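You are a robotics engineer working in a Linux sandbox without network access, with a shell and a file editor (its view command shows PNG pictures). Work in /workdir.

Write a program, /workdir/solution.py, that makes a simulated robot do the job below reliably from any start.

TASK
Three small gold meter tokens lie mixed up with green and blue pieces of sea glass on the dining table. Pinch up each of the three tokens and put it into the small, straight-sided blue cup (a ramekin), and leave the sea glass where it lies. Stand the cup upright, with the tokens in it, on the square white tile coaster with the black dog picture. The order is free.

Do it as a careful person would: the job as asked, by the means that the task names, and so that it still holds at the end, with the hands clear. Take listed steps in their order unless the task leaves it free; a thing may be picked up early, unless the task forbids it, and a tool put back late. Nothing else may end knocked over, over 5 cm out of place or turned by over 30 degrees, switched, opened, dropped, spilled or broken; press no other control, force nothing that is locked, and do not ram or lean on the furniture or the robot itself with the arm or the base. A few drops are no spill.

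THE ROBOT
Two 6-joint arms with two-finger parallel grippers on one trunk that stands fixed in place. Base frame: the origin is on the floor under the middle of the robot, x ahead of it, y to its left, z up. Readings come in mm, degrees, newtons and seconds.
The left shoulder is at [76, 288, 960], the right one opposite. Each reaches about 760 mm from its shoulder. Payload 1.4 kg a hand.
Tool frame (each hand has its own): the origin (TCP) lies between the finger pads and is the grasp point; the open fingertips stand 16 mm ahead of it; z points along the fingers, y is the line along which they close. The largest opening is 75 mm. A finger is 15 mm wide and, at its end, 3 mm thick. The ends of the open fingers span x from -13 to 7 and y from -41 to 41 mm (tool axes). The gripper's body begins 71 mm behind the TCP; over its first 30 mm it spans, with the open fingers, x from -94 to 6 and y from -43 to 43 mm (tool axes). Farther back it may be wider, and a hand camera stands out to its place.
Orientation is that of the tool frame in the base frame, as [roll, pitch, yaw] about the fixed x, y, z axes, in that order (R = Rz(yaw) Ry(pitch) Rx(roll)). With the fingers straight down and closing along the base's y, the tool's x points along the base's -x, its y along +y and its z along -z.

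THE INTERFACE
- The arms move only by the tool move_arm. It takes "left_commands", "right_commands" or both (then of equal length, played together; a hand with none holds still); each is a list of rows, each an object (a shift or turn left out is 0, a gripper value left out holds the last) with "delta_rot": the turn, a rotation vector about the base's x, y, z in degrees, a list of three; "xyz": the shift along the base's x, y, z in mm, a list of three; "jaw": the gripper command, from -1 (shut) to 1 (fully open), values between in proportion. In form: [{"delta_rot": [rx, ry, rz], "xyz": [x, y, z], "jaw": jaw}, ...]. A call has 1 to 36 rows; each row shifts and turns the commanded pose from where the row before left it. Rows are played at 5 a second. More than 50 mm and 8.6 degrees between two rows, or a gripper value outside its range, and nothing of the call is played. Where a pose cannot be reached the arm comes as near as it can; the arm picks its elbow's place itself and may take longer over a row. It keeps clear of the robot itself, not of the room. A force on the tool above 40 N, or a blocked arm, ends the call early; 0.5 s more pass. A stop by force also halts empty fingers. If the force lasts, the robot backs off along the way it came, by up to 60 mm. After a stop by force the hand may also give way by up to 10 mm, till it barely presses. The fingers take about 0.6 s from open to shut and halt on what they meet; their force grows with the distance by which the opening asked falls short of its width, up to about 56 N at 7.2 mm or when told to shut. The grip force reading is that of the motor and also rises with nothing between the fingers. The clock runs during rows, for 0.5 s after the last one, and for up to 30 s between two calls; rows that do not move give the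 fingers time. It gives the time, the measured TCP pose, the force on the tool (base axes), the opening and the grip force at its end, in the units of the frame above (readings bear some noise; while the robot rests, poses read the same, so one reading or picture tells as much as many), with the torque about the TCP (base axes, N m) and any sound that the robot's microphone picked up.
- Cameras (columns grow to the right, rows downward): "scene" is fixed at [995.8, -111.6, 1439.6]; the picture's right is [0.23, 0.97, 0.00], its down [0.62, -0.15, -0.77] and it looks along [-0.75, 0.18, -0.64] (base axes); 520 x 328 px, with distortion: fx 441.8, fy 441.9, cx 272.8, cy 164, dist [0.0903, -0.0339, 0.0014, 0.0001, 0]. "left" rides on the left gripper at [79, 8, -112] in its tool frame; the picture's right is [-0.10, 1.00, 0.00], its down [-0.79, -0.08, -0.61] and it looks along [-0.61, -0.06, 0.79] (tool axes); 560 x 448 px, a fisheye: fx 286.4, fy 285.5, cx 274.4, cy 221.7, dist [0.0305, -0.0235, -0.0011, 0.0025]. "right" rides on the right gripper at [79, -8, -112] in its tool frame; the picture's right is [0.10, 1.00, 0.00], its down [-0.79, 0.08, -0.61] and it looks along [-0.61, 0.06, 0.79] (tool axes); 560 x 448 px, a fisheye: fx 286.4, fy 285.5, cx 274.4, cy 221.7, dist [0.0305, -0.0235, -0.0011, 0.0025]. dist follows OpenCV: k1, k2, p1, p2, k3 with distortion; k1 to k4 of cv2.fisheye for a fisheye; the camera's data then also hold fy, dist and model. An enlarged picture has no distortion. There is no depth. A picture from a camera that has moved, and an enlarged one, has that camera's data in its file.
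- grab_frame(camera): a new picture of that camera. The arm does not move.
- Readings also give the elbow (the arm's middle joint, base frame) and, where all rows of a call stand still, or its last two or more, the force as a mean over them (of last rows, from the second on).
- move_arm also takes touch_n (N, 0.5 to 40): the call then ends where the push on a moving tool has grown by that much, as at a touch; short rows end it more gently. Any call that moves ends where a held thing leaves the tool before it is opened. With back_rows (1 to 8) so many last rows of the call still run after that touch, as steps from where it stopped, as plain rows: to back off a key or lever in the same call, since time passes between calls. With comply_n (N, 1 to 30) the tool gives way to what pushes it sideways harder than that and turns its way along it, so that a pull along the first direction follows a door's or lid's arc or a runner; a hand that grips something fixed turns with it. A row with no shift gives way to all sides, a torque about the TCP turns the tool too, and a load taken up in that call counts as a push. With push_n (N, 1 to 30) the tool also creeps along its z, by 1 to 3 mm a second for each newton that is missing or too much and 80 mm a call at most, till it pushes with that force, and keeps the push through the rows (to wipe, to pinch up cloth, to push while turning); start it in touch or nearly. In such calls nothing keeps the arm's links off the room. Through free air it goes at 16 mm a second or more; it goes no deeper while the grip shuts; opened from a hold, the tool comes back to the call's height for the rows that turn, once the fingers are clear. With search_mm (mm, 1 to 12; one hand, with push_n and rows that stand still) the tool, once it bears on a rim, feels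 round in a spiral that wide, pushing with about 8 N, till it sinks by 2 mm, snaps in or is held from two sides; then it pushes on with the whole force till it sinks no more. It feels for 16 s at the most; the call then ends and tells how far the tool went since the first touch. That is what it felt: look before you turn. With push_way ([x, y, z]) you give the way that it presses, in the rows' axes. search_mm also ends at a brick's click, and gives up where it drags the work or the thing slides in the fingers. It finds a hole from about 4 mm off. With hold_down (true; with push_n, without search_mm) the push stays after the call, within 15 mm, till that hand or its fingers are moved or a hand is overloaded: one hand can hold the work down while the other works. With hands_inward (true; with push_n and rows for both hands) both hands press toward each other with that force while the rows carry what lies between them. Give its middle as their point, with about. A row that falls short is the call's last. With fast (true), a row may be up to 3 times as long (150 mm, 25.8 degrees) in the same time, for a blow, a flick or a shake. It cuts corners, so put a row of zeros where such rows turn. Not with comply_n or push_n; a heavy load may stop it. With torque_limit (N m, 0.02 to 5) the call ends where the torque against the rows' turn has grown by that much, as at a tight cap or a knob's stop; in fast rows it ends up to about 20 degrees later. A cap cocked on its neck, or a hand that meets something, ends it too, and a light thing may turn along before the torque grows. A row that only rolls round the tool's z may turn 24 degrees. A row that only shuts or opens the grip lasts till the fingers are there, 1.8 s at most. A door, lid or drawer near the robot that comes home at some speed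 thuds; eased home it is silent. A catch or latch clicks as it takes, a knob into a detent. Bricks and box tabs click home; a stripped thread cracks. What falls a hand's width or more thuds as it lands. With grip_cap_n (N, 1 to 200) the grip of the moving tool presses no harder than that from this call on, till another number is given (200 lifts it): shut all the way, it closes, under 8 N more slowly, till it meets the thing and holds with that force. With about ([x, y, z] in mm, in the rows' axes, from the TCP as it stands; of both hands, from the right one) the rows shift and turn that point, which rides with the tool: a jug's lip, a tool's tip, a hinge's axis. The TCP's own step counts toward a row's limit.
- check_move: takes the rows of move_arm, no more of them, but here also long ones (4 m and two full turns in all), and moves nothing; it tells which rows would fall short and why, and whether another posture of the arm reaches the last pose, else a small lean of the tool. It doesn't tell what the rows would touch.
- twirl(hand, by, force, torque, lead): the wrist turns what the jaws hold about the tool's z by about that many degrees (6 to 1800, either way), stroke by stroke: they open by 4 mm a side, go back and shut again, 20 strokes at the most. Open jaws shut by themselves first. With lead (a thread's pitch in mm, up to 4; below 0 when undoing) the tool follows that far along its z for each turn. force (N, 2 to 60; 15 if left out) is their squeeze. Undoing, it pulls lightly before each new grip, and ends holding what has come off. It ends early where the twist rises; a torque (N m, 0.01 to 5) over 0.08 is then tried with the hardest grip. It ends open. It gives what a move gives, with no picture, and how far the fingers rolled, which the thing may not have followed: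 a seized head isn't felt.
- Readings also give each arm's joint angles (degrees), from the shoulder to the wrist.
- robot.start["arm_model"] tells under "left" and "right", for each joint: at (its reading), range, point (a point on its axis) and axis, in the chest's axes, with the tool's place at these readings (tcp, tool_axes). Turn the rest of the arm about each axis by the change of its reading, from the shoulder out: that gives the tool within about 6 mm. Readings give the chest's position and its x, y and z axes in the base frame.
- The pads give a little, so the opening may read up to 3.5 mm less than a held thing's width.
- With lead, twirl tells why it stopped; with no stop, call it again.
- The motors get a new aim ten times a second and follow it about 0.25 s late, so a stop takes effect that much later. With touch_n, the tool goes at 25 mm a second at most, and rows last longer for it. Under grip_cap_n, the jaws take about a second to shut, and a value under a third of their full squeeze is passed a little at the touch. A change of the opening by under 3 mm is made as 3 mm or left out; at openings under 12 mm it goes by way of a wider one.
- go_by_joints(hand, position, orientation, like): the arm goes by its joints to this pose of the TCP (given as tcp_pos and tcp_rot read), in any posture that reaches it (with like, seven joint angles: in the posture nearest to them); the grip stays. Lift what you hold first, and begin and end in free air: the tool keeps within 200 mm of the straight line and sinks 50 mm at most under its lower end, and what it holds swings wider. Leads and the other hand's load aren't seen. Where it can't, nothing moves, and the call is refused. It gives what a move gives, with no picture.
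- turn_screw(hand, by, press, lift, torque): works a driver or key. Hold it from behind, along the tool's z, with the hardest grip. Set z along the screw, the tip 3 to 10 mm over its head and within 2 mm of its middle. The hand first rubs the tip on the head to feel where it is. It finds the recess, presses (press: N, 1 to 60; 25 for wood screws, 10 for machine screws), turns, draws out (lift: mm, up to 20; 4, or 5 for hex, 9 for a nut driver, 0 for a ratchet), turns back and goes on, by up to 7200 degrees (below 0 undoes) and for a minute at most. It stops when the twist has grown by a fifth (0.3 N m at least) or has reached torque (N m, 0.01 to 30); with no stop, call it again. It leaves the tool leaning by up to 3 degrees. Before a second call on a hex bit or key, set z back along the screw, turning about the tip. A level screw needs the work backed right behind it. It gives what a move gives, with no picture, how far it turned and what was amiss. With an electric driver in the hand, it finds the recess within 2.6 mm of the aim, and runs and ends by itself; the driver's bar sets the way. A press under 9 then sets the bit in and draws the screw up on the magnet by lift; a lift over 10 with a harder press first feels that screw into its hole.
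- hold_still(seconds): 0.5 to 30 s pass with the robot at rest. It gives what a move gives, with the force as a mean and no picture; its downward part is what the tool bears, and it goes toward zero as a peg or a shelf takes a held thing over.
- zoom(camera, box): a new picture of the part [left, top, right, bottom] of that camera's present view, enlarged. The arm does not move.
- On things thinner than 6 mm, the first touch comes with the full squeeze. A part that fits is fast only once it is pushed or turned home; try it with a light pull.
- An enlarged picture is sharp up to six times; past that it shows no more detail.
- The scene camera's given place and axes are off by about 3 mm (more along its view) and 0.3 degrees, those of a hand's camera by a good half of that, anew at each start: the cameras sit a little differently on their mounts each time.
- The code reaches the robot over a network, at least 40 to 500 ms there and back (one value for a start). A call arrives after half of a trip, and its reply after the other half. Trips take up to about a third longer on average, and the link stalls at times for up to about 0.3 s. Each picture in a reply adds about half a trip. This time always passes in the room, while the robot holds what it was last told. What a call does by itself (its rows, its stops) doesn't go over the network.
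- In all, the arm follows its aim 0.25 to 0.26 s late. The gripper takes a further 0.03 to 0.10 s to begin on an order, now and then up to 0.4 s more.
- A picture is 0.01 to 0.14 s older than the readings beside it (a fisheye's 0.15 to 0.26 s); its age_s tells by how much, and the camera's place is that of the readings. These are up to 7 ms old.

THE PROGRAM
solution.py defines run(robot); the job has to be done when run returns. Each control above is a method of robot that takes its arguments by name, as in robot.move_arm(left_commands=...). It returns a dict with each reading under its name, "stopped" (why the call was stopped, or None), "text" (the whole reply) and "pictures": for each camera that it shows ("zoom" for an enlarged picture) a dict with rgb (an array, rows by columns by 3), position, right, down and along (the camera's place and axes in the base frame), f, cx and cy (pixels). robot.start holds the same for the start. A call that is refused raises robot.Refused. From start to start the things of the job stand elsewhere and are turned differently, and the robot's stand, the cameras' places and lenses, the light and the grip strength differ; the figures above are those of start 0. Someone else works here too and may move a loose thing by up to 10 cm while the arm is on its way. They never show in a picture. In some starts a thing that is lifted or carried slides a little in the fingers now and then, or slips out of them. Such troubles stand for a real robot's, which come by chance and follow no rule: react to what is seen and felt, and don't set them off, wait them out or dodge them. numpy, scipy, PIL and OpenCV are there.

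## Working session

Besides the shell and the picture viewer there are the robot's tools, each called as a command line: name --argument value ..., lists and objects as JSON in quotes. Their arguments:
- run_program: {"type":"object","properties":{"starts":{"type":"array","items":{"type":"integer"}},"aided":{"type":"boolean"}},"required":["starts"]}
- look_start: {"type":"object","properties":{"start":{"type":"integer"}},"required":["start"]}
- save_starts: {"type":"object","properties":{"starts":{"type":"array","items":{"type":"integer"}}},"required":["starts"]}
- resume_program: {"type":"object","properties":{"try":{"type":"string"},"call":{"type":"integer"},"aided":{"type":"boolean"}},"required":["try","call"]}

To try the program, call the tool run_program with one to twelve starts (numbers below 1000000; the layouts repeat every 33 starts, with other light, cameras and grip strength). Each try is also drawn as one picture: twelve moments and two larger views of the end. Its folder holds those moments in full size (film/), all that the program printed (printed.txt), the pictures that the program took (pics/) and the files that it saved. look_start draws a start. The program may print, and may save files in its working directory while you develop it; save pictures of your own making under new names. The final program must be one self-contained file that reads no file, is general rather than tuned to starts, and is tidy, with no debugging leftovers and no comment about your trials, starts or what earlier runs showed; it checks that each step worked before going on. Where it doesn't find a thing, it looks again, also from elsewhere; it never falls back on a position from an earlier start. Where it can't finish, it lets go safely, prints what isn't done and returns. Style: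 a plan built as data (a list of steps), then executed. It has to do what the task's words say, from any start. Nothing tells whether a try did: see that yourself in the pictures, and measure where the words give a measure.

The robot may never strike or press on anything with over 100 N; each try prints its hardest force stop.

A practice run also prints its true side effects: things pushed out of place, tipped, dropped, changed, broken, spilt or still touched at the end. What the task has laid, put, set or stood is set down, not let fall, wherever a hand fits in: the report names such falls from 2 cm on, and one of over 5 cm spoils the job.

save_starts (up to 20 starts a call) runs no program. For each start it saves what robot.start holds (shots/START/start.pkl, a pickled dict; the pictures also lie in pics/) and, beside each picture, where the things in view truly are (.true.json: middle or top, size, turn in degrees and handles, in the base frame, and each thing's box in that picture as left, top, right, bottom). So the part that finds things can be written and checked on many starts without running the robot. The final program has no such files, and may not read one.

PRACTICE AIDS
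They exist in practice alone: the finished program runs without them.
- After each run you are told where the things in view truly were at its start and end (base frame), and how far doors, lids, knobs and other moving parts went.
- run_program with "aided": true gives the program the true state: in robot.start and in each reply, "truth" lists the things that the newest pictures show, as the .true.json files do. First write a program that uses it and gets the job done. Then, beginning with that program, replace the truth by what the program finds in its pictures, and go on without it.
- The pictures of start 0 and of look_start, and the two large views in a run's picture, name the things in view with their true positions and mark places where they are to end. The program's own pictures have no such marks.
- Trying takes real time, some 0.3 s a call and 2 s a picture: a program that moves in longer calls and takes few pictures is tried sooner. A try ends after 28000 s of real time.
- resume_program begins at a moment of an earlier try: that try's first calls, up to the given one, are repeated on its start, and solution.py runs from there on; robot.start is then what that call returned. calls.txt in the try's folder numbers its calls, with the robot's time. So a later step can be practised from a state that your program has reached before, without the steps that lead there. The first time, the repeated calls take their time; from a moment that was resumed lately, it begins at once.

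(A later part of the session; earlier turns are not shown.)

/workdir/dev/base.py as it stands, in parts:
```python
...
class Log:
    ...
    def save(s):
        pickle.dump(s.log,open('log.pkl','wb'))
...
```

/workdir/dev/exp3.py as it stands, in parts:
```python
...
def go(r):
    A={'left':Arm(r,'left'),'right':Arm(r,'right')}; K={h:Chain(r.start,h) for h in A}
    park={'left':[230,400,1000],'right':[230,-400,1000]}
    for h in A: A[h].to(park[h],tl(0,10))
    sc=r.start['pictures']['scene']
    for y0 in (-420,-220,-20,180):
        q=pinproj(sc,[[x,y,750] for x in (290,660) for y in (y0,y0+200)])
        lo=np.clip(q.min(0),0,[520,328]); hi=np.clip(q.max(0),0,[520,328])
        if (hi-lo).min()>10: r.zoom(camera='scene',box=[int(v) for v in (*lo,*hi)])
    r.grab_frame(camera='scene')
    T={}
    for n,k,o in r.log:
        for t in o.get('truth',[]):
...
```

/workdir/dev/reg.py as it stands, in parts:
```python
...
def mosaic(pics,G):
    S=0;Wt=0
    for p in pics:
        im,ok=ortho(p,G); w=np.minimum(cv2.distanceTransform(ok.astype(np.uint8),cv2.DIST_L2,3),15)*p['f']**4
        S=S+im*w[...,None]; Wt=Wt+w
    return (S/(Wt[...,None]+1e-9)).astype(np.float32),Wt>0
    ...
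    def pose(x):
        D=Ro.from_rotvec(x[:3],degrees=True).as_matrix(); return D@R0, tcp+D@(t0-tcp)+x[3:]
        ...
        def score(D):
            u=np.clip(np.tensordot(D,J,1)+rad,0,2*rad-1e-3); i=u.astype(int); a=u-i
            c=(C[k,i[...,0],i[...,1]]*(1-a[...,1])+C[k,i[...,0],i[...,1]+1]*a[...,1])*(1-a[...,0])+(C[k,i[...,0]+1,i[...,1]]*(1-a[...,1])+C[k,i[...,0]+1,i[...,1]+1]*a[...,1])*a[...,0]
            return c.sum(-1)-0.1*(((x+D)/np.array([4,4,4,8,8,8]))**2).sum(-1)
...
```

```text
11 l [  0.   0. -25.] [0. 0. 0.] None {} cmd [422.  68. 825.] err [ 2.2 -1.9  8.6] [-0.6 -0.6 -0. ] F [-0.2, 0.9, 1.9] w 38.0 0.0 None []
14 l [ 0.  0. 40.] [0. 0. 0.] None {} cmd [422.  68. 865.] err [-3.9  2.3 -8.3] [ 0.6  1.3 -0.1] F [-0.5, 1.8, -4.2] w 38.0 0.1 None []
15 l [87.  13.5 35. ] [-12.6 -15.8  27.8] 0 {} cmd [509.   81.5 900. ] err [-1.8 -0.3 -7.3] [ 0.5  1.1 -0.6] F [-0.6, -0.6, -0.9] w 38.0 0.0 None []
16 l [ 87.   13.5 -50. ] [ 0.  0. -0.] None {} cmd [596.  95. 850.] err [ 0.6 -0.4  2.3] [ 0.1 -0.3  0.3] F [-6.6, 1.8, 0.2] w 38.0 0.1 None []
18 l [  0.   0. -25.] [0. 0. 0.] None {} cmd [596.  95. 825.] err [ 1.5 -0.5  5.5] [ 0.  -0.3  0.3] F [2.1, -0.9, 1.6] w 38.0 0.1 None []
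21 l [ 0.  0. 40.] [0. 0. 0.] None {} cmd [596.  95. 865.] err [ 4.1 -1.7  6. ] [-0.1 -0.9  0.3] F [0.2, -0.3, 1.8] w 38.0 0.1 None []
22 l [-366.  305.  135.] [ 3.2 14.8 24.4] None {} cmd [ 230.  400. 1000.] err [ 0.7 -0.1 -3.7] [0.2 0.6 0.2] F [2.1, -0.4, -3.2] w 38.0 0.0 None []
23 r [  79.   154.5 -100. ] [ 1.2 -4.9 26.4] 0 {} cmd [ 309.  -245.5  900. ] err [2.1 1.3 4.4] [ 0.3 -0.6  0.2] F [-2.1, -1.8, 1.0] w 38.0 0.1 None []
24 r [ 79.  154.5 -50. ] [-0. -0.  0.] None {} cmd [388. -91. 850.] err [-0.6 -0.3  1. ] [ 0.3 -0.1  0.1] F [-3.4, -3.5, 0.0] w 38.0 0.1 None []
26 r [  0.   0. -25.] [0. 0. 0.] None {} cmd [388. -91. 825.] err [3.7 2.6 5. ] [ 0.6 -0.6  0.1] F [0.7, -0.3, 2.2] w 38.0 0.1 None []
29 r [ 0.  0. 40.] [0. 0. 0.] None {} cmd [388. -91. 865.] err [-2.2 -1.  -7.8] [-0.3  0.8  0.1] F [0.3, -1.0, -2.7] w 38.0 0.0 None []
30 r [45.5 36.5 35. ] [-2.6  4.3  9.1] 0 {} cmd [433.5 -54.5 900. ] err [ 1.9 -3.   3.2] [-0.  -0.5 -0.5] F [-9.2, -6.1, -1.5] w 38.0 0.1 None []
31 r [ 45.5  36.5 -50. ] [-0. -0. -0.] None {} cmd [479. -18. 850.] err [2.8 1.  6.3] [ 0.2 -0.7 -0.1] F [-0.8, -0.9, 1.1] w 38.0 0.0 None []
33 r [ -16. -131.   50.] [  2.3  -4.5 -16.3] 0 {} cmd [ 463. -149.  900.] err [-0.4  2.6 -3.5] [-0.3  0.4  0.5] F [7.5, 3.3, 0.8] w 38.0 0.1 None []
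34 r [ -16. -131.  -50.] [-0. -0.  0.] None {} cmd [ 447. -280.  850.] err [ 1.5  0.2 -3.1] [-0.6  0.4 -0.3] F [4.9, 0.1, -1.0] w 38.0 0.0 None []
36 r [-217. -120.  150.] [ -0.8   5.  -19.2] None {} cmd [ 230. -400. 1000.] err [ 0.9  0.8 -2.5] [-0.2  0.5 -0.1] F [-0.4, 1.5, -2.6] w 38.0 0.1 None []

start 30: the program ran to its end; ended at 42 s after 36 calls; force stops 0; side effects: none; picture: runs/005_start30/film.png
truly, at the start (base frame, mm): meter token middle [499.0, -2.0, 751.0], turned 27.0 degrees; ramekin middle [563.0, 25.0, 771.0], turned -175.0 degrees; meter token middle [473.0, 85.0, 751.0], turned 62.0 degrees; meter token middle [559.0, 218.0, 751.0], turned 58.0 degrees; tile coaster middle [525.0, -193.0, 754.0], turned 96.0 degrees; sea glass middle [499.0, 160.0, 754.0], turned 180.0 degrees; sea glass middle [641.0, 110.0, 754.0], turned 180.0 degrees; sea glass middle [671.0, -30.0, 754.0], turned 180.0 degrees
truly, at the end (base frame, mm): meter token middle [499.0, -2.0, 751.0], turned 27.0 degrees; ramekin middle [563.0, 25.0, 771.0], turned -175.0 degrees; meter token middle [473.0, 85.0, 751.0], turned 62.0 degrees; meter token middle [559.0, 218.0, 751.0], turned 58.0 degrees; tile coaster middle [525.0, -193.0, 754.0], turned 96.0 degrees; sea glass middle [499.0, 160.0, 754.0], turned 180.0 degrees
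truly, parts that move: back charger bay slides from 0 (shut) to 0 (open) mm: -0 at the start, -0 to -0 on the way, -0 at the end; front charger bay slides from 0 (shut) to 0 (open) mm: -0 at the start, -0 to -0 on the way, -0 at the end; lighter switch slides from 0 (shut) to 10 (open) mm: 0 at the start, 0 to 0 on the way, 0 at the end; remote control battery flap turns from 0 (shut) to 125 (open) degrees: -0 at the start, -0 to -0 on the way, -0 at the end; remote control channel up button slides from 0 (shut) to 2 (open) mm: -0 at the start, -0 to -0 on the way, -0 at the end; remote control channel down button slides from 0 (shut) to 2 (open) mm: -0 at the start, -0 to -0 on the way, -0 at the end
 900. ] err [-3.2  1.  -0.7] [0.3 0.3 0.3] F [-6.4, 1.9, -1.5] w 38.0 0.1 None []
9 l [ 166.5 -187.5  -50. ] [ 0. -0. -0.] None {} cmd [563.  25. 850.] err [-5.4  2.4 -6.9] [ 0.4  1.  -0.2] F [-7.9, 4.6, -3.5] w 38.0 0.0 None []
11 l [-45.  30.  50.] [  3.    4.1 -19.2] 0 {} cmd [518.  55. 900.] err [-0.3  0.1 -6.3] [0.4 0.4 0.4] F [9.3, -5.5, 1.6] w 38.0 0.1 None []
12 l [-45.  30. -50.] [-0.  0.  0.] None {} cmd [473.  85. 850.] err [-2.5 -1.9 -7.8] [0.6 0.6 0.5] F [5.6, -2.9, -0.7] w 38.0 0.0 None []
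14 l [  0.   0. -25.] [0. 0. 0.] None {} cmd [473.  85. 825.] err [ 3.  -4.3  8.5] [-0.3 -1.2  0.5] F [-0.2, 0.4, 3.2] w 38.0 0.1 None []
17 l [ 0.  0. 40.] [0. 0. 0.] None {} cmd [473.  85. 865.] err [ -4.1   0.  -12.1] [1.  1.3 0.2] F [0.0, 0.2, -3.5] w 38.0 0.0 None []
18 l [43.  66.5 35. ] [ 2.4  4.4 34.1] 0 {} cmd [516.  151.5 900. ] err [-2.  -2.2  3.9] [-0.2 -0.6 -0.4] F [-11.4, 3.3, -2.7] w 38.0 0.1 None []
19 l [ 43.   66.5 -50. ] [ 0.  0. -0.] None {} cmd [559. 218. 850.] err [0.7 0.3 3.2] [ 0.3 -0.5  0.5] F [-5.5, -0.1, -0.7] w 38.0 0.2 None []
21 l [  0.   0. -25.] [0. 0. 0.] None {} cmd [559. 218. 825.] err [ 2.5 -0.3  7.1] [ 0.3 -0.9  0.4] F [-0.2, -0.1, 1.6] w 38.0 0.1 None []
24 l [ 0.  0. 40.] [0. 0. 0.] None {} cmd [559. 218. 865.] err [-3.   1.1 -6.9] [0.5 0.7 0.4] F [-7.1, -0.6, -1.9] w 38.0 0.2 None []
25 l [-329.  182.  135.] [ 0.5  5.  11.7] None {} cmd [ 230.  400. 1000.] err [ 3.1 -0.5 -0.1] [0.6 0.4 0.2] F [3.5, 1.7, 2.0] w 38.0 0.1 None []
26 r [ 134.5  199.  -100. ] [ 2.3 -4.6 52.9] 0 {} cmd [ 364.5 -201.   900. ] err [-1.4 -3.8 -3.1] [-0.4 -0.  -0.4] F [-5.4, -2.2, -1.7] w 38.0 0.2 None []
27 r [134.5 199.  -50. ] [-0.  0. -0.] None {} cmd [499.  -2. 850.] err [1.  0.2 5. ] [ 0.4 -0.5  0.2] F [-7.2, -4.2, -1.0] w 38.0 0.1 None []
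29 r [  0.   0. -25.] [0. 0. 0.] None {} cmd [499.  -2. 825.] err [0.8 0.2 1.9] [-0.   0.   0.2] F [2.6, 0.6, -0.4] w 38.0 0.0 None []
32 r [ 0.  0. 40.] [0. 0. 0.] None {} cmd [499.  -2. 865.] err [2.9 1.2 5.5] [ 0.5 -0.7  0.2] F [-6.5, -4.6, 1.0] w 38.0 0.1 None []
33 r [ 13.  -95.5  35. ] [  0.   -0.  -62.3] 0 {} cmd [512.  -97.5 900. ] err [-2.2  1.  -9.2] [-0.4  1.1  0.4] F [1.4, 1.2, -1.7] w 38.0 0.0 None []
34 r [ 13.  -95.5 -50. ] [ 0.  0. -0.] None {} cmd [ 525. -193.  850.] err [-1.9 -1.3 -6.1] [-0.6  0.9 -0.2] F [5.3, 1.9, -0.7] w 38.0 0.0 None []
36 r [-295. -207.  150.] [0.4 5.  9.4] None {} cmd [ 230. -400. 1000.] err [-1.9 -0.3 -2.1] [ 0.2  0.9 -0.2] F [1.3, 0.6, -2.8] w 38.0 0.1 None []

start 44: the program ran to its end; ended at 44 s after 36 calls; force stops 0; side effects: none; picture: runs/005_start44/film.png
truly, at the start (base frame, mm): meter token middle [506.0, 14.0, 751.0], turned 89.0 degrees; ramekin middle [559.0, 88.0, 771.0], turned -85.0 degrees; meter token middle [558.0, 159.0, 751.0], turned 34.0 degrees; meter token middle [540.0, 211.0, 751.0], turned -77.0 degrees; tile coaster middle [536.0, -207.0, 754.0], turned 45.0 degrees; sea glass middle [499.0, 160.0, 754.0], turned -180.0 degrees; sea glass middle [641.0, 111.0, 754.0], turned -180.0 degrees
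truly, at the end (base frame, mm): meter token middle [506.0, 14.0, 751.0], turned 89.0 degrees; ramekin middle [559.0, 88.0, 771.0], turned -85.0 degrees; meter token middle [558.0, 159.0, 751.0], turned 34.0 degrees; meter token middle [540.0, 211.0, 751.0], turned -77.0 degrees; tile coaster middle [536.0, -207.0, 754.0], turned 45.0 degrees; sea glass middle [499.0, 160.0, 754.0], turned -180.0 degrees
truly, parts that move: back charger bay slides from 0 (shut) to 0 (open) mm: -0 at the start, -0 to -0 on the way, -0 at the end; front charger bay slides from 0 (shut) to 0 (open) mm: -0 at the start, -0 to -0 on the way, -0 at the end; lighter switch slides from 0 (shut) to 10 (open) mm: 0 at the start, 0 to 0 on the way, 0 at the end; remote control battery flap turns from 0 (shut) to 125 (open) degrees: -0 at the start, -0 to -0 on the way, -0 at the end; remote control channel up button slides from 0 (shut) to 2 (open) mm: -0 at the start, -0 to -0 on the way, -0 at the end; remote control channel down button slides from 0 (shut) to 2 (open) mm: -0 at the start, -0 to -0 on the way, -0 at the end
  -50.] [0. 0. 0.] None {} cmd [506.  14. 850.] err [ 1.5 -2.2  6. ] [-0.7 -0.4 -0.2] F [-7.0, 5.2, -0.7] w 38.1 0.1 None []
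11 l [  0.   0. -25.] [0. 0. 0.] None {} cmd [506.  14. 825.] err [-1.9  0.5 -3.1] [ 0.2  0.8 -0.2] F [4.4, -1.2, 0.2] w 38.1 0.0 None []
14 l [ 0.  0. 40.] [0. 0. 0.] None {} cmd [506.  14. 865.] err [ 2.3 -3.   8.8] [-1.  -0.9 -0.1] F [-10.8, 6.8, -0.3] w 38.1 0.1 None []
15 l [26.5 37.  35. ] [-2.3 -4.5  8.2] 0 {} cmd [532.5  51.  900. ] err [-1.4 -2.7 -4.1] [ 0.3  0.6 -0.6] F [11.5, -6.2, 1.4] w 38.1 0.1 None []
16 l [ 26.5  37.  -50. ] [-0.  0.  0.] None {} cmd [559.  88. 850.] err [-0.3 -1.4  4.1] [ 0.2 -0.3  0.2] F [-4.1, 1.3, -0.2] w 38.1 0.0 None []
18 l [-0.5 35.5 50. ] [ 1.2  4.9 17.4] 0 {} cmd [558.5 123.5 900. ] err [-2.4 -8.3 -4.7] [-0.7 -1.3 -3.6] F [1.2, -0.3, 0.8] w 38.1 0.0 None ["row 3 (row 3: the arm can't take that pose from this posture; short by 11.0 mm and 3.0 degrees)"]
19 l [  1.9  43.8 -45.3] [0.7 1.3 3.6] None {} cmd [558. 159. 850.] err [-1.6  3.2 -9.8] [0.6 1.3 0.5] F [8.4, -2.7, 0.5] w 38.1 0.1 None []
21 l [  0.   0. -25.] [0. 0. 0.] None {} cmd [558. 159. 825.] err [-2.7  3.6 -8.6] [0.6 1.2 0.6] F [-8.5, 2.6, -1.3] w 38.1 0.0 None []
24 l [ 0.  0. 40.] [0. 0. 0.] None {} cmd [558. 159. 865.] err [ -4.5   3.  -13.3] [0.7 1.6 0.4] F [-7.7, 3.1, -2.8] w 38.1 0.0 None []
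25 l [-9. 26. 35.] [ -1.5  -4.8 -24.4] 0 {} cmd [549. 185. 900.] err [ -0.1   1.9 -10.7] [1.  1.  0.7] F [12.8, -3.3, 1.9] w 38.1 0.1 None []
26 l [ -9.  26. -50.] [ 0. -0.  0.] None {} cmd [540. 211. 850.] err [ -0.3   1.1 -12.3] [1.1 1.1 0.9] F [7.2, -2.5, -0.2] w 38.1 0.0 None []
28 l [  0.   0. -25.] [0. 0. 0.] None {} cmd [540. 211. 825.] err [ 1.8  0.6 -0.8] [ 0.8 -0.2  0.9] F [2.7, -0.9, 0.8] w 38.1 0.1 None []
31 l [ 0.  0. 40.] [0. 0. 0.] None {} cmd [540. 211. 865.] err [ -4.5   1.7 -15.6] [1.2 1.5 0.9] F [-0.9, -0.4, -3.7] w 38.1 0.1 None []
32 l [-310.  189.  135.] [ 2.6  9.8 29.7] None {} cmd [ 230.  400. 1000.] err [ 1.5  4.6 -5.1] [0.6 1.  0.5] F [3.6, 2.4, 1.6] w 38.1 0.0 None []
33 r [ 153.    96.5 -100. ] [-0.4  5.   9.7] 0 {} cmd [ 383.  -303.5  900. ] err [-2.  -1.6  1.3] [ 0.3 -0.   0.2] F [-6.6, 0.2, -1.0] w 38.1 0.1 None []
34 r [153.   96.5 -50. ] [0. 0. 0.] None {} cmd [ 536. -207.  850.] err [-0.9 -1.7  2.7] [ 0.4 -0.2  0.3] F [-10.7, -2.6, -2.7] w 38.1 0.0 None []
36 r [-306. -193.  150.] [ 0.4 -5.  -9.7] None {} cmd [ 230. -400. 1000.] err [ 2.3 -2.8 -0.1] [-0.7  0.1 -0.2] F [2.8, -1.5, 1.6] w 38.1 0.0 None []

start 34: the program ran to its end; ended at 41 s after 36 calls; force stops 0; side effects: none; picture: runs/005_start34/film.png
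truly, at the start (base frame, mm): meter token middle [480.0, -145.0, 751.0], turned 174.0 degrees; ramekin middle [422.0, -60.0, 771.0], turned -28.0 degrees; meter token middle [397.0, 118.0, 751.0], turned -160.0 degrees; meter token middle [540.0, 215.0, 751.0], turned -118.0 degrees; tile coaster middle [411.0, -244.0, 754.0], turned -26.0 degrees; sea glass middle [399.0, 160.0, 754.0], turned 180.0 degrees; sea glass middle [571.0, -30.0, 754.0], turned 180.0 degrees; sea glass middle [541.0, 110.0, 754.0], turned 180.0 degrees
truly, at the end (base frame, mm): meter token middle [480.0, -145.0, 751.0], turned 174.0 degrees; ramekin middle [422.0, -60.0, 771.0], turned -28.0 degrees; meter token middle [397.0, 118.0, 751.0], turned -160.0 degrees; meter token middle [540.0, 215.0, 751.0], turned -118.0 degrees; tile coaster middle [411.0, -244.0, 754.0], turned -26.0 degrees; sea glass middle [399.0, 160.0, 754.0], turned 180.0 degrees
truly, parts that move: remote control battery flap turns from 0 (shut) to 125 (open) degrees: -0 at the start, -0 to -0 on the way, -0 at the end; front charger bay slides from 0 (shut) to 0 (open) mm: -0 at the start, -0 to -0 on the way, -0 at the end; back charger bay slides from 0 (shut) to 0 (open) mm: -0 at the start, -0 to -0 on the way, -0 at the end; lighter switch slides from 0 (shut) to 10 (open) mm: 0 at the start, 0 to 0 on the way, 0 at the end; remote control channel up button slides from 0 (shut) to 2 (open) mm: -0 at the start, -0 to -0 on the way, -0 at the end
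9 2.4 4. ] [-0.  -0.3  0.6] F [-1.4, 2.0, 2.2] w 38.1 0.0 None []
9 l [  83.5 -141.   -50. ] [-0. -0.  0.] None {} cmd [397. 118. 850.] err [-3.1  2.5  1.2] [-0.3  0.4 -0.2] F [-3.5, 2.1, 0.8] w 38.1 0.1 None []
11 l [  0.   0. -25.] [0. 0. 0.] None {} cmd [397. 118. 825.] err [1.8 0.1 5.8] [-0.7 -0.5 -0.1] F [0.4, -0.3, 1.2] w 38.1 0.1 None []
14 l [ 0.  0. 40.] [0. 0. 0.] None {} cmd [397. 118. 865.] err [-2.4  3.1 -7.2] [-0.   1.  -0.1] F [0.9, -1.0, -3.5] w 38.1 0.0 None []
15 l [71.5 48.5 35. ] [ 8.7 12.4 29.5] 0 {} cmd [468.5 166.5 900. ] err [-0.7 -0.7  1.9] [-0.5 -0.4 -0.5] F [-10.7, 3.2, -1.7] w 38.1 0.1 None []
16 l [ 71.5  48.5 -50. ] [-0.  0. -0.] None {} cmd [540. 215. 850.] err [0.3 0.5 4.8] [ 0.2 -0.6  0.2] F [-6.0, 0.6, 0.1] w 38.1 0.0 None []
18 l [  0.   0. -25.] [0. 0. 0.] None {} cmd [540. 215. 825.] err [1.7 0.1 5.6] [ 0.1 -0.8  0.1] F [0.4, 0.1, 0.9] w 38.1 0.1 None []
21 l [ 0.  0. 40.] [0. 0. 0.] None {} cmd [540. 215. 865.] err [-0.5  0.9  2.1] [ 0.3 -0.4  0.2] F [-6.1, 0.4, 0.0] w 38.1 0.0 None []
22 l [-310.  185.  135.] [-0.9 -4.9 20.1] None {} cmd [ 230.  400. 1000.] err [ 2.9  2.6 -2.6] [0.6 0.1 0.5] F [3.7, -0.1, 2.1] w 38.1 0.1 None []
23 r [ 125.   127.5 -100. ] [ 0.1 -5.   1.5] 0 {} cmd [ 355.  -272.5  900. ] err [-2.6 -0.3  1.4] [0.3 0.3 0.1] F [-0.7, -1.4, 1.1] w 38.1 0.0 None []
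24 r [125.  127.5 -50. ] [0. 0. 0.] None {} cmd [ 480. -145.  850.] err [-2.2 -1.5  4.6] [ 0.5 -0.2  0.2] F [-5.8, -3.3, -1.0] w 38.1 0.1 None []
26 r [  0.   0. -25.] [0. 0. 0.] None {} cmd [ 480. -145.  825.] err [2.1 0.  7.3] [ 0.6 -0.6  0.1] F [0.5, -0.1, 1.8] w 38.1 0.0 None []
29 r [ 0.  0. 40.] [0. 0. 0.] None {} cmd [ 480. -145.  865.] err [-5.5 -1.8 -8.2] [-0.1  1.6  0.1] F [-5.1, -2.3, -3.0] w 38.1 0.1 None []
30 r [-29.   42.5  35. ] [ 0.   0.  18.4] 0 {} cmd [ 451.  -102.5  900. ] err [-1.5 -2.8 -8.3] [-0.5  0.7 -0.3] F [0.4, -0.1, -1.3] w 38.1 0.1 None []
31 r [-29.   42.5 -50. ] [ 0.  0. -0.] None {} cmd [422. -60. 850.] err [2.9 2.6 8.9] [ 1.  -0.8  0.5] F [0.7, -0.2, 1.7] w 38.1 0.0 None []
33 r [ -5.5 -92.   50. ] [ 1.6 -4.7 -2.9] 0 {} cmd [ 416.5 -152.   900. ] err [ 1.9 -1.  -4.3] [-0.3  0.3 -0.2] F [7.2, 3.2, 0.1] w 38.1 0.0 None []
34 r [ -5.5 -92.  -50. ] [0. 0. 0.] None {} cmd [ 411. -244.  850.] err [ 0.2 -2.7 -2.8] [-0.3  0.4 -0.3] F [3.5, 0.2, -0.7] w 38.1 0.0 None []
36 r [-181. -156.  150.] [ -1.5   9.9 -17. ] None {} cmd [ 230. -400. 1000.] err [-0.6 -1.8 -2.6] [-0.1  0.6 -0.3] F [-2.1, 1.8, -3.7] w 38.1 0.1 None []
```

```bash
cd /workdir
cat > /tmp/c.py <<'E'
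import sys,time,glob; sys.path.insert(0,'/workdir/dev')
from reg import *
from PIL import Image
out=[]
for d in sorted(glob.glob('runs/005_start*')):
    log=pickle.load(open(d+'/log.pkl','rb'))
    pics=[o['pictures']['zoom'] for n,k,o in log if n=='zoom' and k['camera']=='scene']
    im,ok=mosaic(pics,G); im=im.astype(np.uint8)
    cv2.putText(im,d[8:]+str([int(p['f']) for p in pics]),(5,440),0,.7,(255,255,0),2)
    out.append(cv2.resize(im,None,fx=.66,fy=.66,interpolation=cv2.INTER_AREA))
Image.fromarray(np.vstack([np.hstack(out[k:k+3]) for k in range(0,12,3)])).save('/tmp/v.png')
E
python3 /tmp/c.py
```

```text
(no output)
```

View /tmp/v.png

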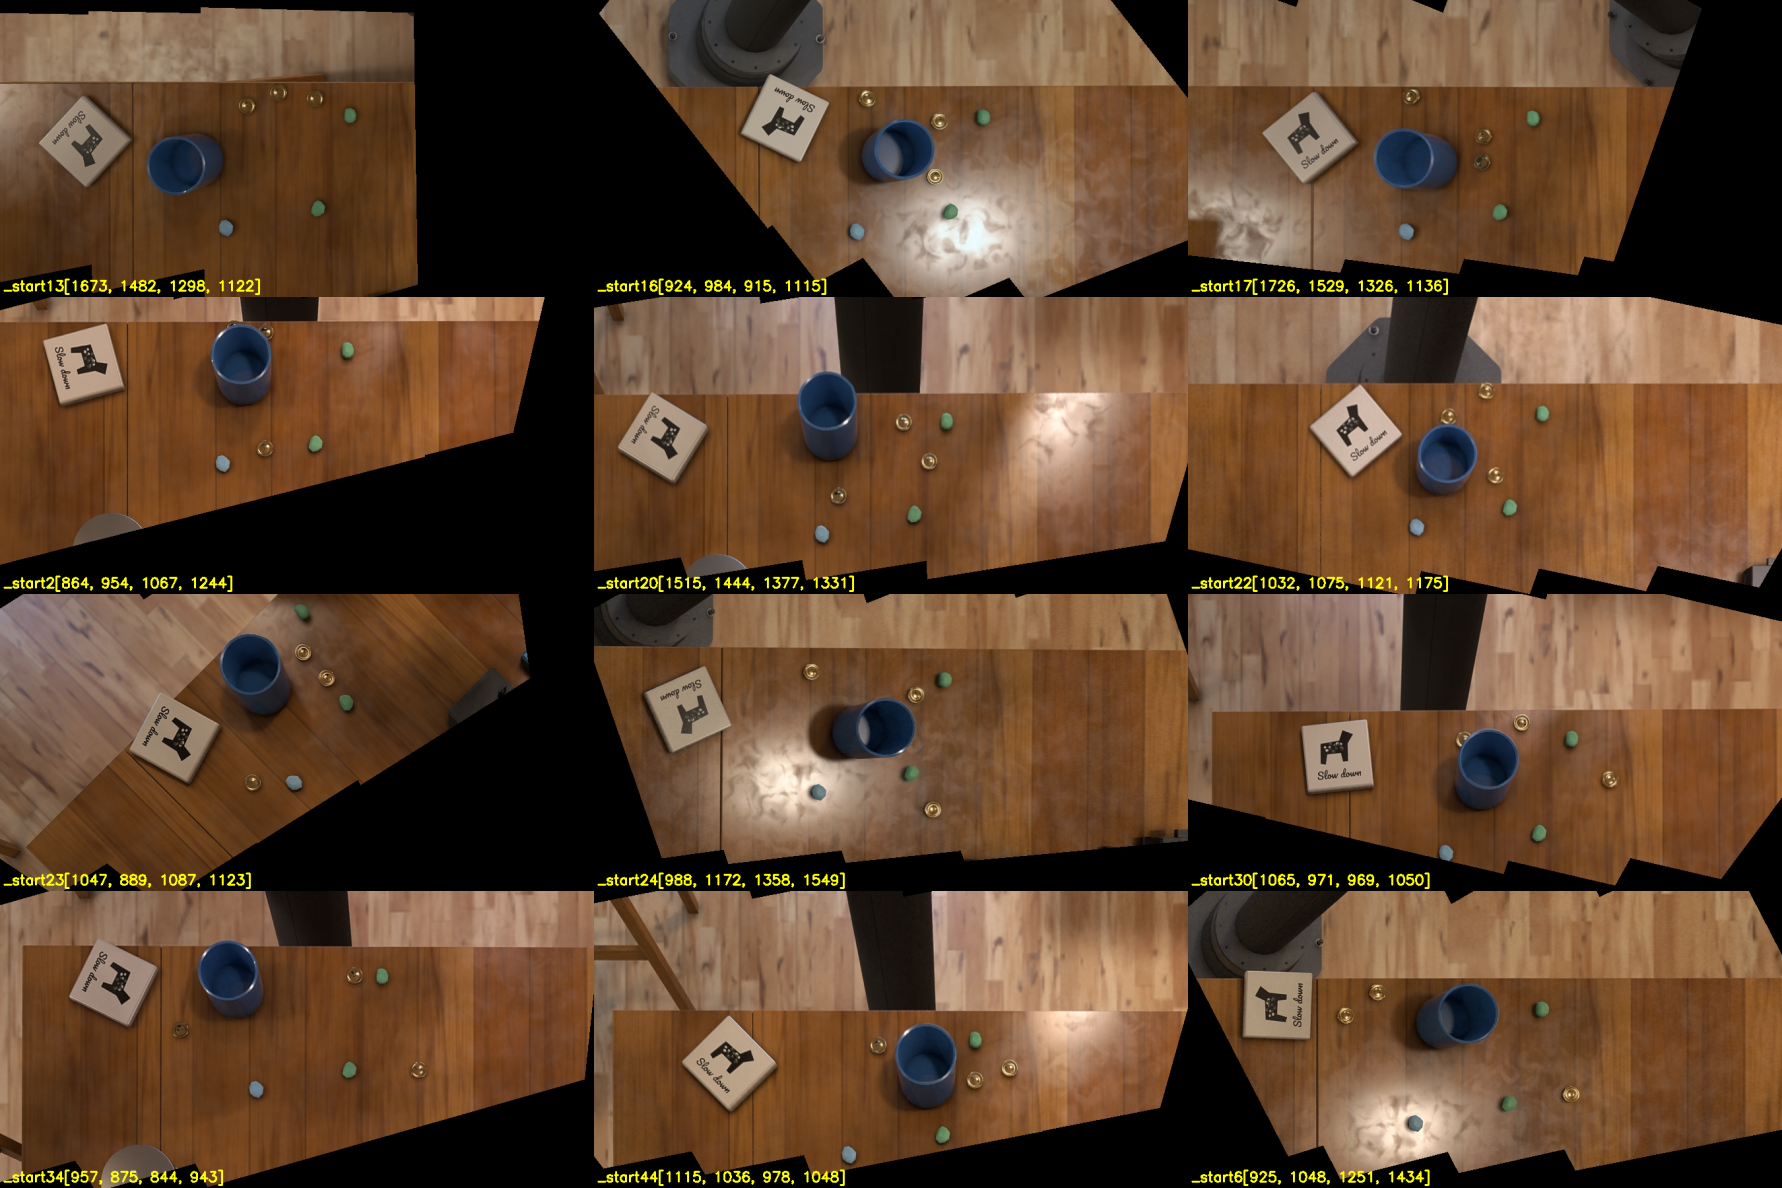

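```bash
mkdir -p /workdir/src; cd /workdir; cat > src/10_head.py <<'E'
"""Put three gold tokens into the blue ramekin and stand it on the dog coaster.

The scene camera gives a top view of the table. The arms' readings are off by
some degrees, so each picture of a hand camera is aligned with the wood grain
in that top view, which tells the hand's true pose. The job is planned as a
list of steps from what is seen, and planned anew whenever a step's check fails.
Lengths are in mm, angles in degrees, places in the base frame.
"""
from dataclasses import dataclass, field

import cv2
import numpy as np
from scipy.optimize import least_squares
from scipy.spatial.transform import Rotation

TABLE_Z = 750.0
TOKEN_COUNT = 3
TOKEN_RADIUS, TOKEN_HEIGHT = 12.3, 3.0
GLASS_RADIUS, GLASS_HEIGHT = 12.5, 7.0
CUP_RADIUS, CUP_HEIGHT, CUP_WALL, CUP_FLOOR = 42.0, 42.0, 4.0, 7.5
COASTER_HALF, COASTER_HEIGHT = 50.0, 8.0


class Trouble(Exception):
    """A step did not work out."""


def unit(angle):
    """Horizontal unit vectors for angles."""
    return np.stack([np.cos(np.radians(angle)), np.sin(np.radians(angle))], -1)


def turn(vector):
    """The rotation matrix of a rotation vector."""
    return cv2.Rodrigues(np.radians(np.asarray(vector, float)))[0]


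def turn_vector(matrix):
    return Rotation.from_matrix(matrix).as_rotvec(degrees=True)


def at_height(xy, z):
    xy = np.asarray(xy, float)[..., :2]
    return np.concatenate([xy, np.broadcast_to(z, xy.shape[:-1])[..., None]], -1)


def distance(a, b):
    return np.linalg.norm(np.asarray(a)[..., :2] - np.asarray(b)[..., :2], axis=-1)


E
cat > src/20_views.py <<'E'
# ------------------------------------------------------------------ pictures

class View:
    """A picture with the place and the axes of its camera."""

    def __init__(self, picture):
        self.lens = picture
        self.rgb = np.asarray(picture["rgb"], np.float32)
        self.place = np.array(picture["position"], float)
        axes = np.array([picture[name] for name in ("right", "down", "along")], float).T
        self.axes = Rotation.from_matrix(axes).as_matrix()

    def pixels(self, points):
        """The pixels of points, and whether they lie in the picture."""
        x, y, z = np.moveaxis((points - self.place) @ self.axes, -1, 0)
        off_axis = np.hypot(x, y) + 1e-9
        angle = np.arctan2(off_axis, z)
        k = self.lens.get("dist")
        if self.lens.get("model") == "fisheye":
            radius = angle * np.polyval([*k[3::-1], 1.0], angle ** 2)
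        else:
            radius = np.tan(np.minimum(angle, 1.0))
            if k is not None:
                radius = radius * np.polyval([k[1], k[0], 1.0], radius ** 2)
        u = self.lens["cx"] + self.lens["f"] * x * radius / off_axis
        v = self.lens["cy"] + self.lens.get("fy", self.lens["f"]) * y * radius / off_axis
        rows, columns = self.rgb.shape[:2]
        seen = (u > 1) & (u < columns - 2) & (v > 1) & (v < rows - 2) & (angle < 1.0)
        return np.stack([u, v], -1).astype(np.float32), seen

    def colours(self, points):
        """The colours at a 2D array of points, and which of them are seen."""
        pixels, seen = self.pixels(points)
        colours = cv2.remap(self.rgb, pixels, None, cv2.INTER_LINEAR, borderMode=cv2.BORDER_REPLICATE)
        return colours, seen

    def box_round(self, points):
        """The part of the picture that holds the points, or None."""
        pixels = self.pixels(np.asarray(points, float))[0].reshape(-1, 2)
        size = self.rgb.shape[1::-1]
        low, high = np.clip(pixels.min(0), 0, size), np.clip(pixels.max(0), 0, size)
        return [int(v) for v in (*low, *high)] if (high - low).min() > 12 else None


class Grid:
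    """A raster over the table: rows run along x, columns along y."""

    def __init__(self, low, high, step):
        self.low, self.step = np.array(low, float), step
        lines = [np.arange(a, b, step) for a, b in zip(low, high)]
        self.xy = np.stack(np.meshgrid(*lines, indexing="ij"), -1)

    @classmethod
    def round(cls, middle, half, step):
        return cls(np.asarray(middle)[:2] - half, np.asarray(middle)[:2] + half, step)

    def top_view(self, views, z):
        """The views blended on the level z, and where any of them sees it."""
        total, weights = 0.0, 0.0
        for view in views:
            colours, seen = view.colours(at_height(self.xy, z))
            inset = cv2.distanceTransform(seen.astype(np.uint8), cv2.DIST_L2, 3)
            weight = np.minimum(inset, 25) ** 2 + 1e-6
            total, weights = total + colours * weight[..., None], weights + weight
        return (total / weights[..., None]).astype(np.float32), weights > 0.5

    def read(self, image, xy):
        """An image's values at places, given as a 2D array of them."""
        index = ((xy - self.low) / self.step).astype(np.float32)
        return cv2.remap(np.asarray(image, np.float32), index[..., 1], index[..., 0],
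                         cv2.INTER_LINEAR, borderMode=cv2.BORDER_REPLICATE)


WORK_AREA = Grid((220, -460), (720, 460), 1.0)


def blur(image, sigma):
    return cv2.GaussianBlur(np.asarray(image, np.float32), (0, 0), sigma)


def shrink(mask, by):
    kernel = cv2.getStructuringElement(cv2.MORPH_ELLIPSE, (2 * by + 1, 2 * by + 1))
    return cv2.erode(mask.astype(np.uint8), kernel) > 0


def grow(mask, by):
    return ~shrink(~mask, by)


def warmth(image):
    """High on wood and gold, near zero on white and grey, below zero on blue."""
    return (image[..., 0] - image[..., 2]) / (image[..., 0] + image[..., 2] + 12)


def brightness(image):
    return np.log(image.mean(-1) + 8)


def peaks(score, least, apart):
    """The indices of a score's local maxima, best first."""
    top = cv2.dilate(score, np.ones((2 * apart + 1, 2 * apart + 1), np.uint8))
    found = np.argwhere((score >= top) & (score > least))
    return [tuple(index) for index in sorted(found, key=lambda index: -score[tuple(index)])]


def ring_edges(image, radii, step, count=24):
    """For each direction, the strength of a circle's edge there, by the circle's middle."""
    smooth = blur(image, 0.6 / step)
    along_x, along_y = np.gradient(smooth, step)
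    edges = []
    for c, s in unit(np.arange(count) * 360 / count):
        across = np.abs(along_x * c + along_y * s) - np.abs(along_y * c - along_x * s)
        across = blur(across, 0.6 / step)
        shifts = np.round(np.outer(radii, [c, s]) / step).astype(int)
        edges.append(np.max([np.roll(across, -shift, (0, 1)) for shift in shifts], 0))
    return np.array(edges, np.float32)


E
cat > dev/load.py <<'E'
import glob,pickle,numpy as np,cv2,json
from PIL import Image
np.set_printoptions(precision=1,suppress=True,linewidth=200)
for _f in sorted(glob.glob('/workdir/src/*.py')): exec(compile(open(_f).read(),_f,'exec'))
def truth(log,name):
    T={}
    for n,k,o in log:
        for t in o.get('truth',[]):
            if t['name']==name: T[tuple(t['centre'])]=t
    return list(T.values())
def scene_views(log): return [View(o['pictures']['zoom']) for n,k,o in log if n=='zoom' and k['camera']=='scene']
def montage(ims,cols,path='/tmp/v.png'):
    ims=[np.clip(i,0,255).astype(np.uint8) for i in ims]
    ims=[np.repeat(i[...,None],3,2) if i.ndim==2 else i for i in ims]
    h=max(i.shape[0] for i in ims); w=max(i.shape[1] for i in ims)
    ims=[np.pad(i,((0,h-i.shape[0]),(0,w-i.shape[1]),(0,0))) for i in ims]
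    while len(ims)%cols: ims.append(ims[0]*0)
    Image.fromarray(np.vstack([np.hstack(ims[k:k+cols]) for k in range(0,len(ims),cols)])).save(path)
def label(im,s,sc=.45):
    im=np.ascontiguousarray(np.clip(im,0,255).astype(np.uint8)); cv2.putText(im,s,(2,12),0,sc,(255,255,0),1); return im
E
cat > /tmp/c.py <<'E'
exec(open('/workdir/dev/load.py').read())
out=[];cups=[]
for d in sorted(glob.glob('runs/005_start*')):
    log=pickle.load(open(d+'/log.pkl','rb'))
    V=scene_views(log)
    for n,k,o in log:
        if n=='zoom' and k['camera']!='scene':
            out.append(label(cv2.resize(o['pictures']['zoom']['rgb'],(280,280),interpolation=cv2.INTER_AREA),d[14:]))
montage(out,6)
E
python3 /tmp/c.py
```

```text
(no output)
```

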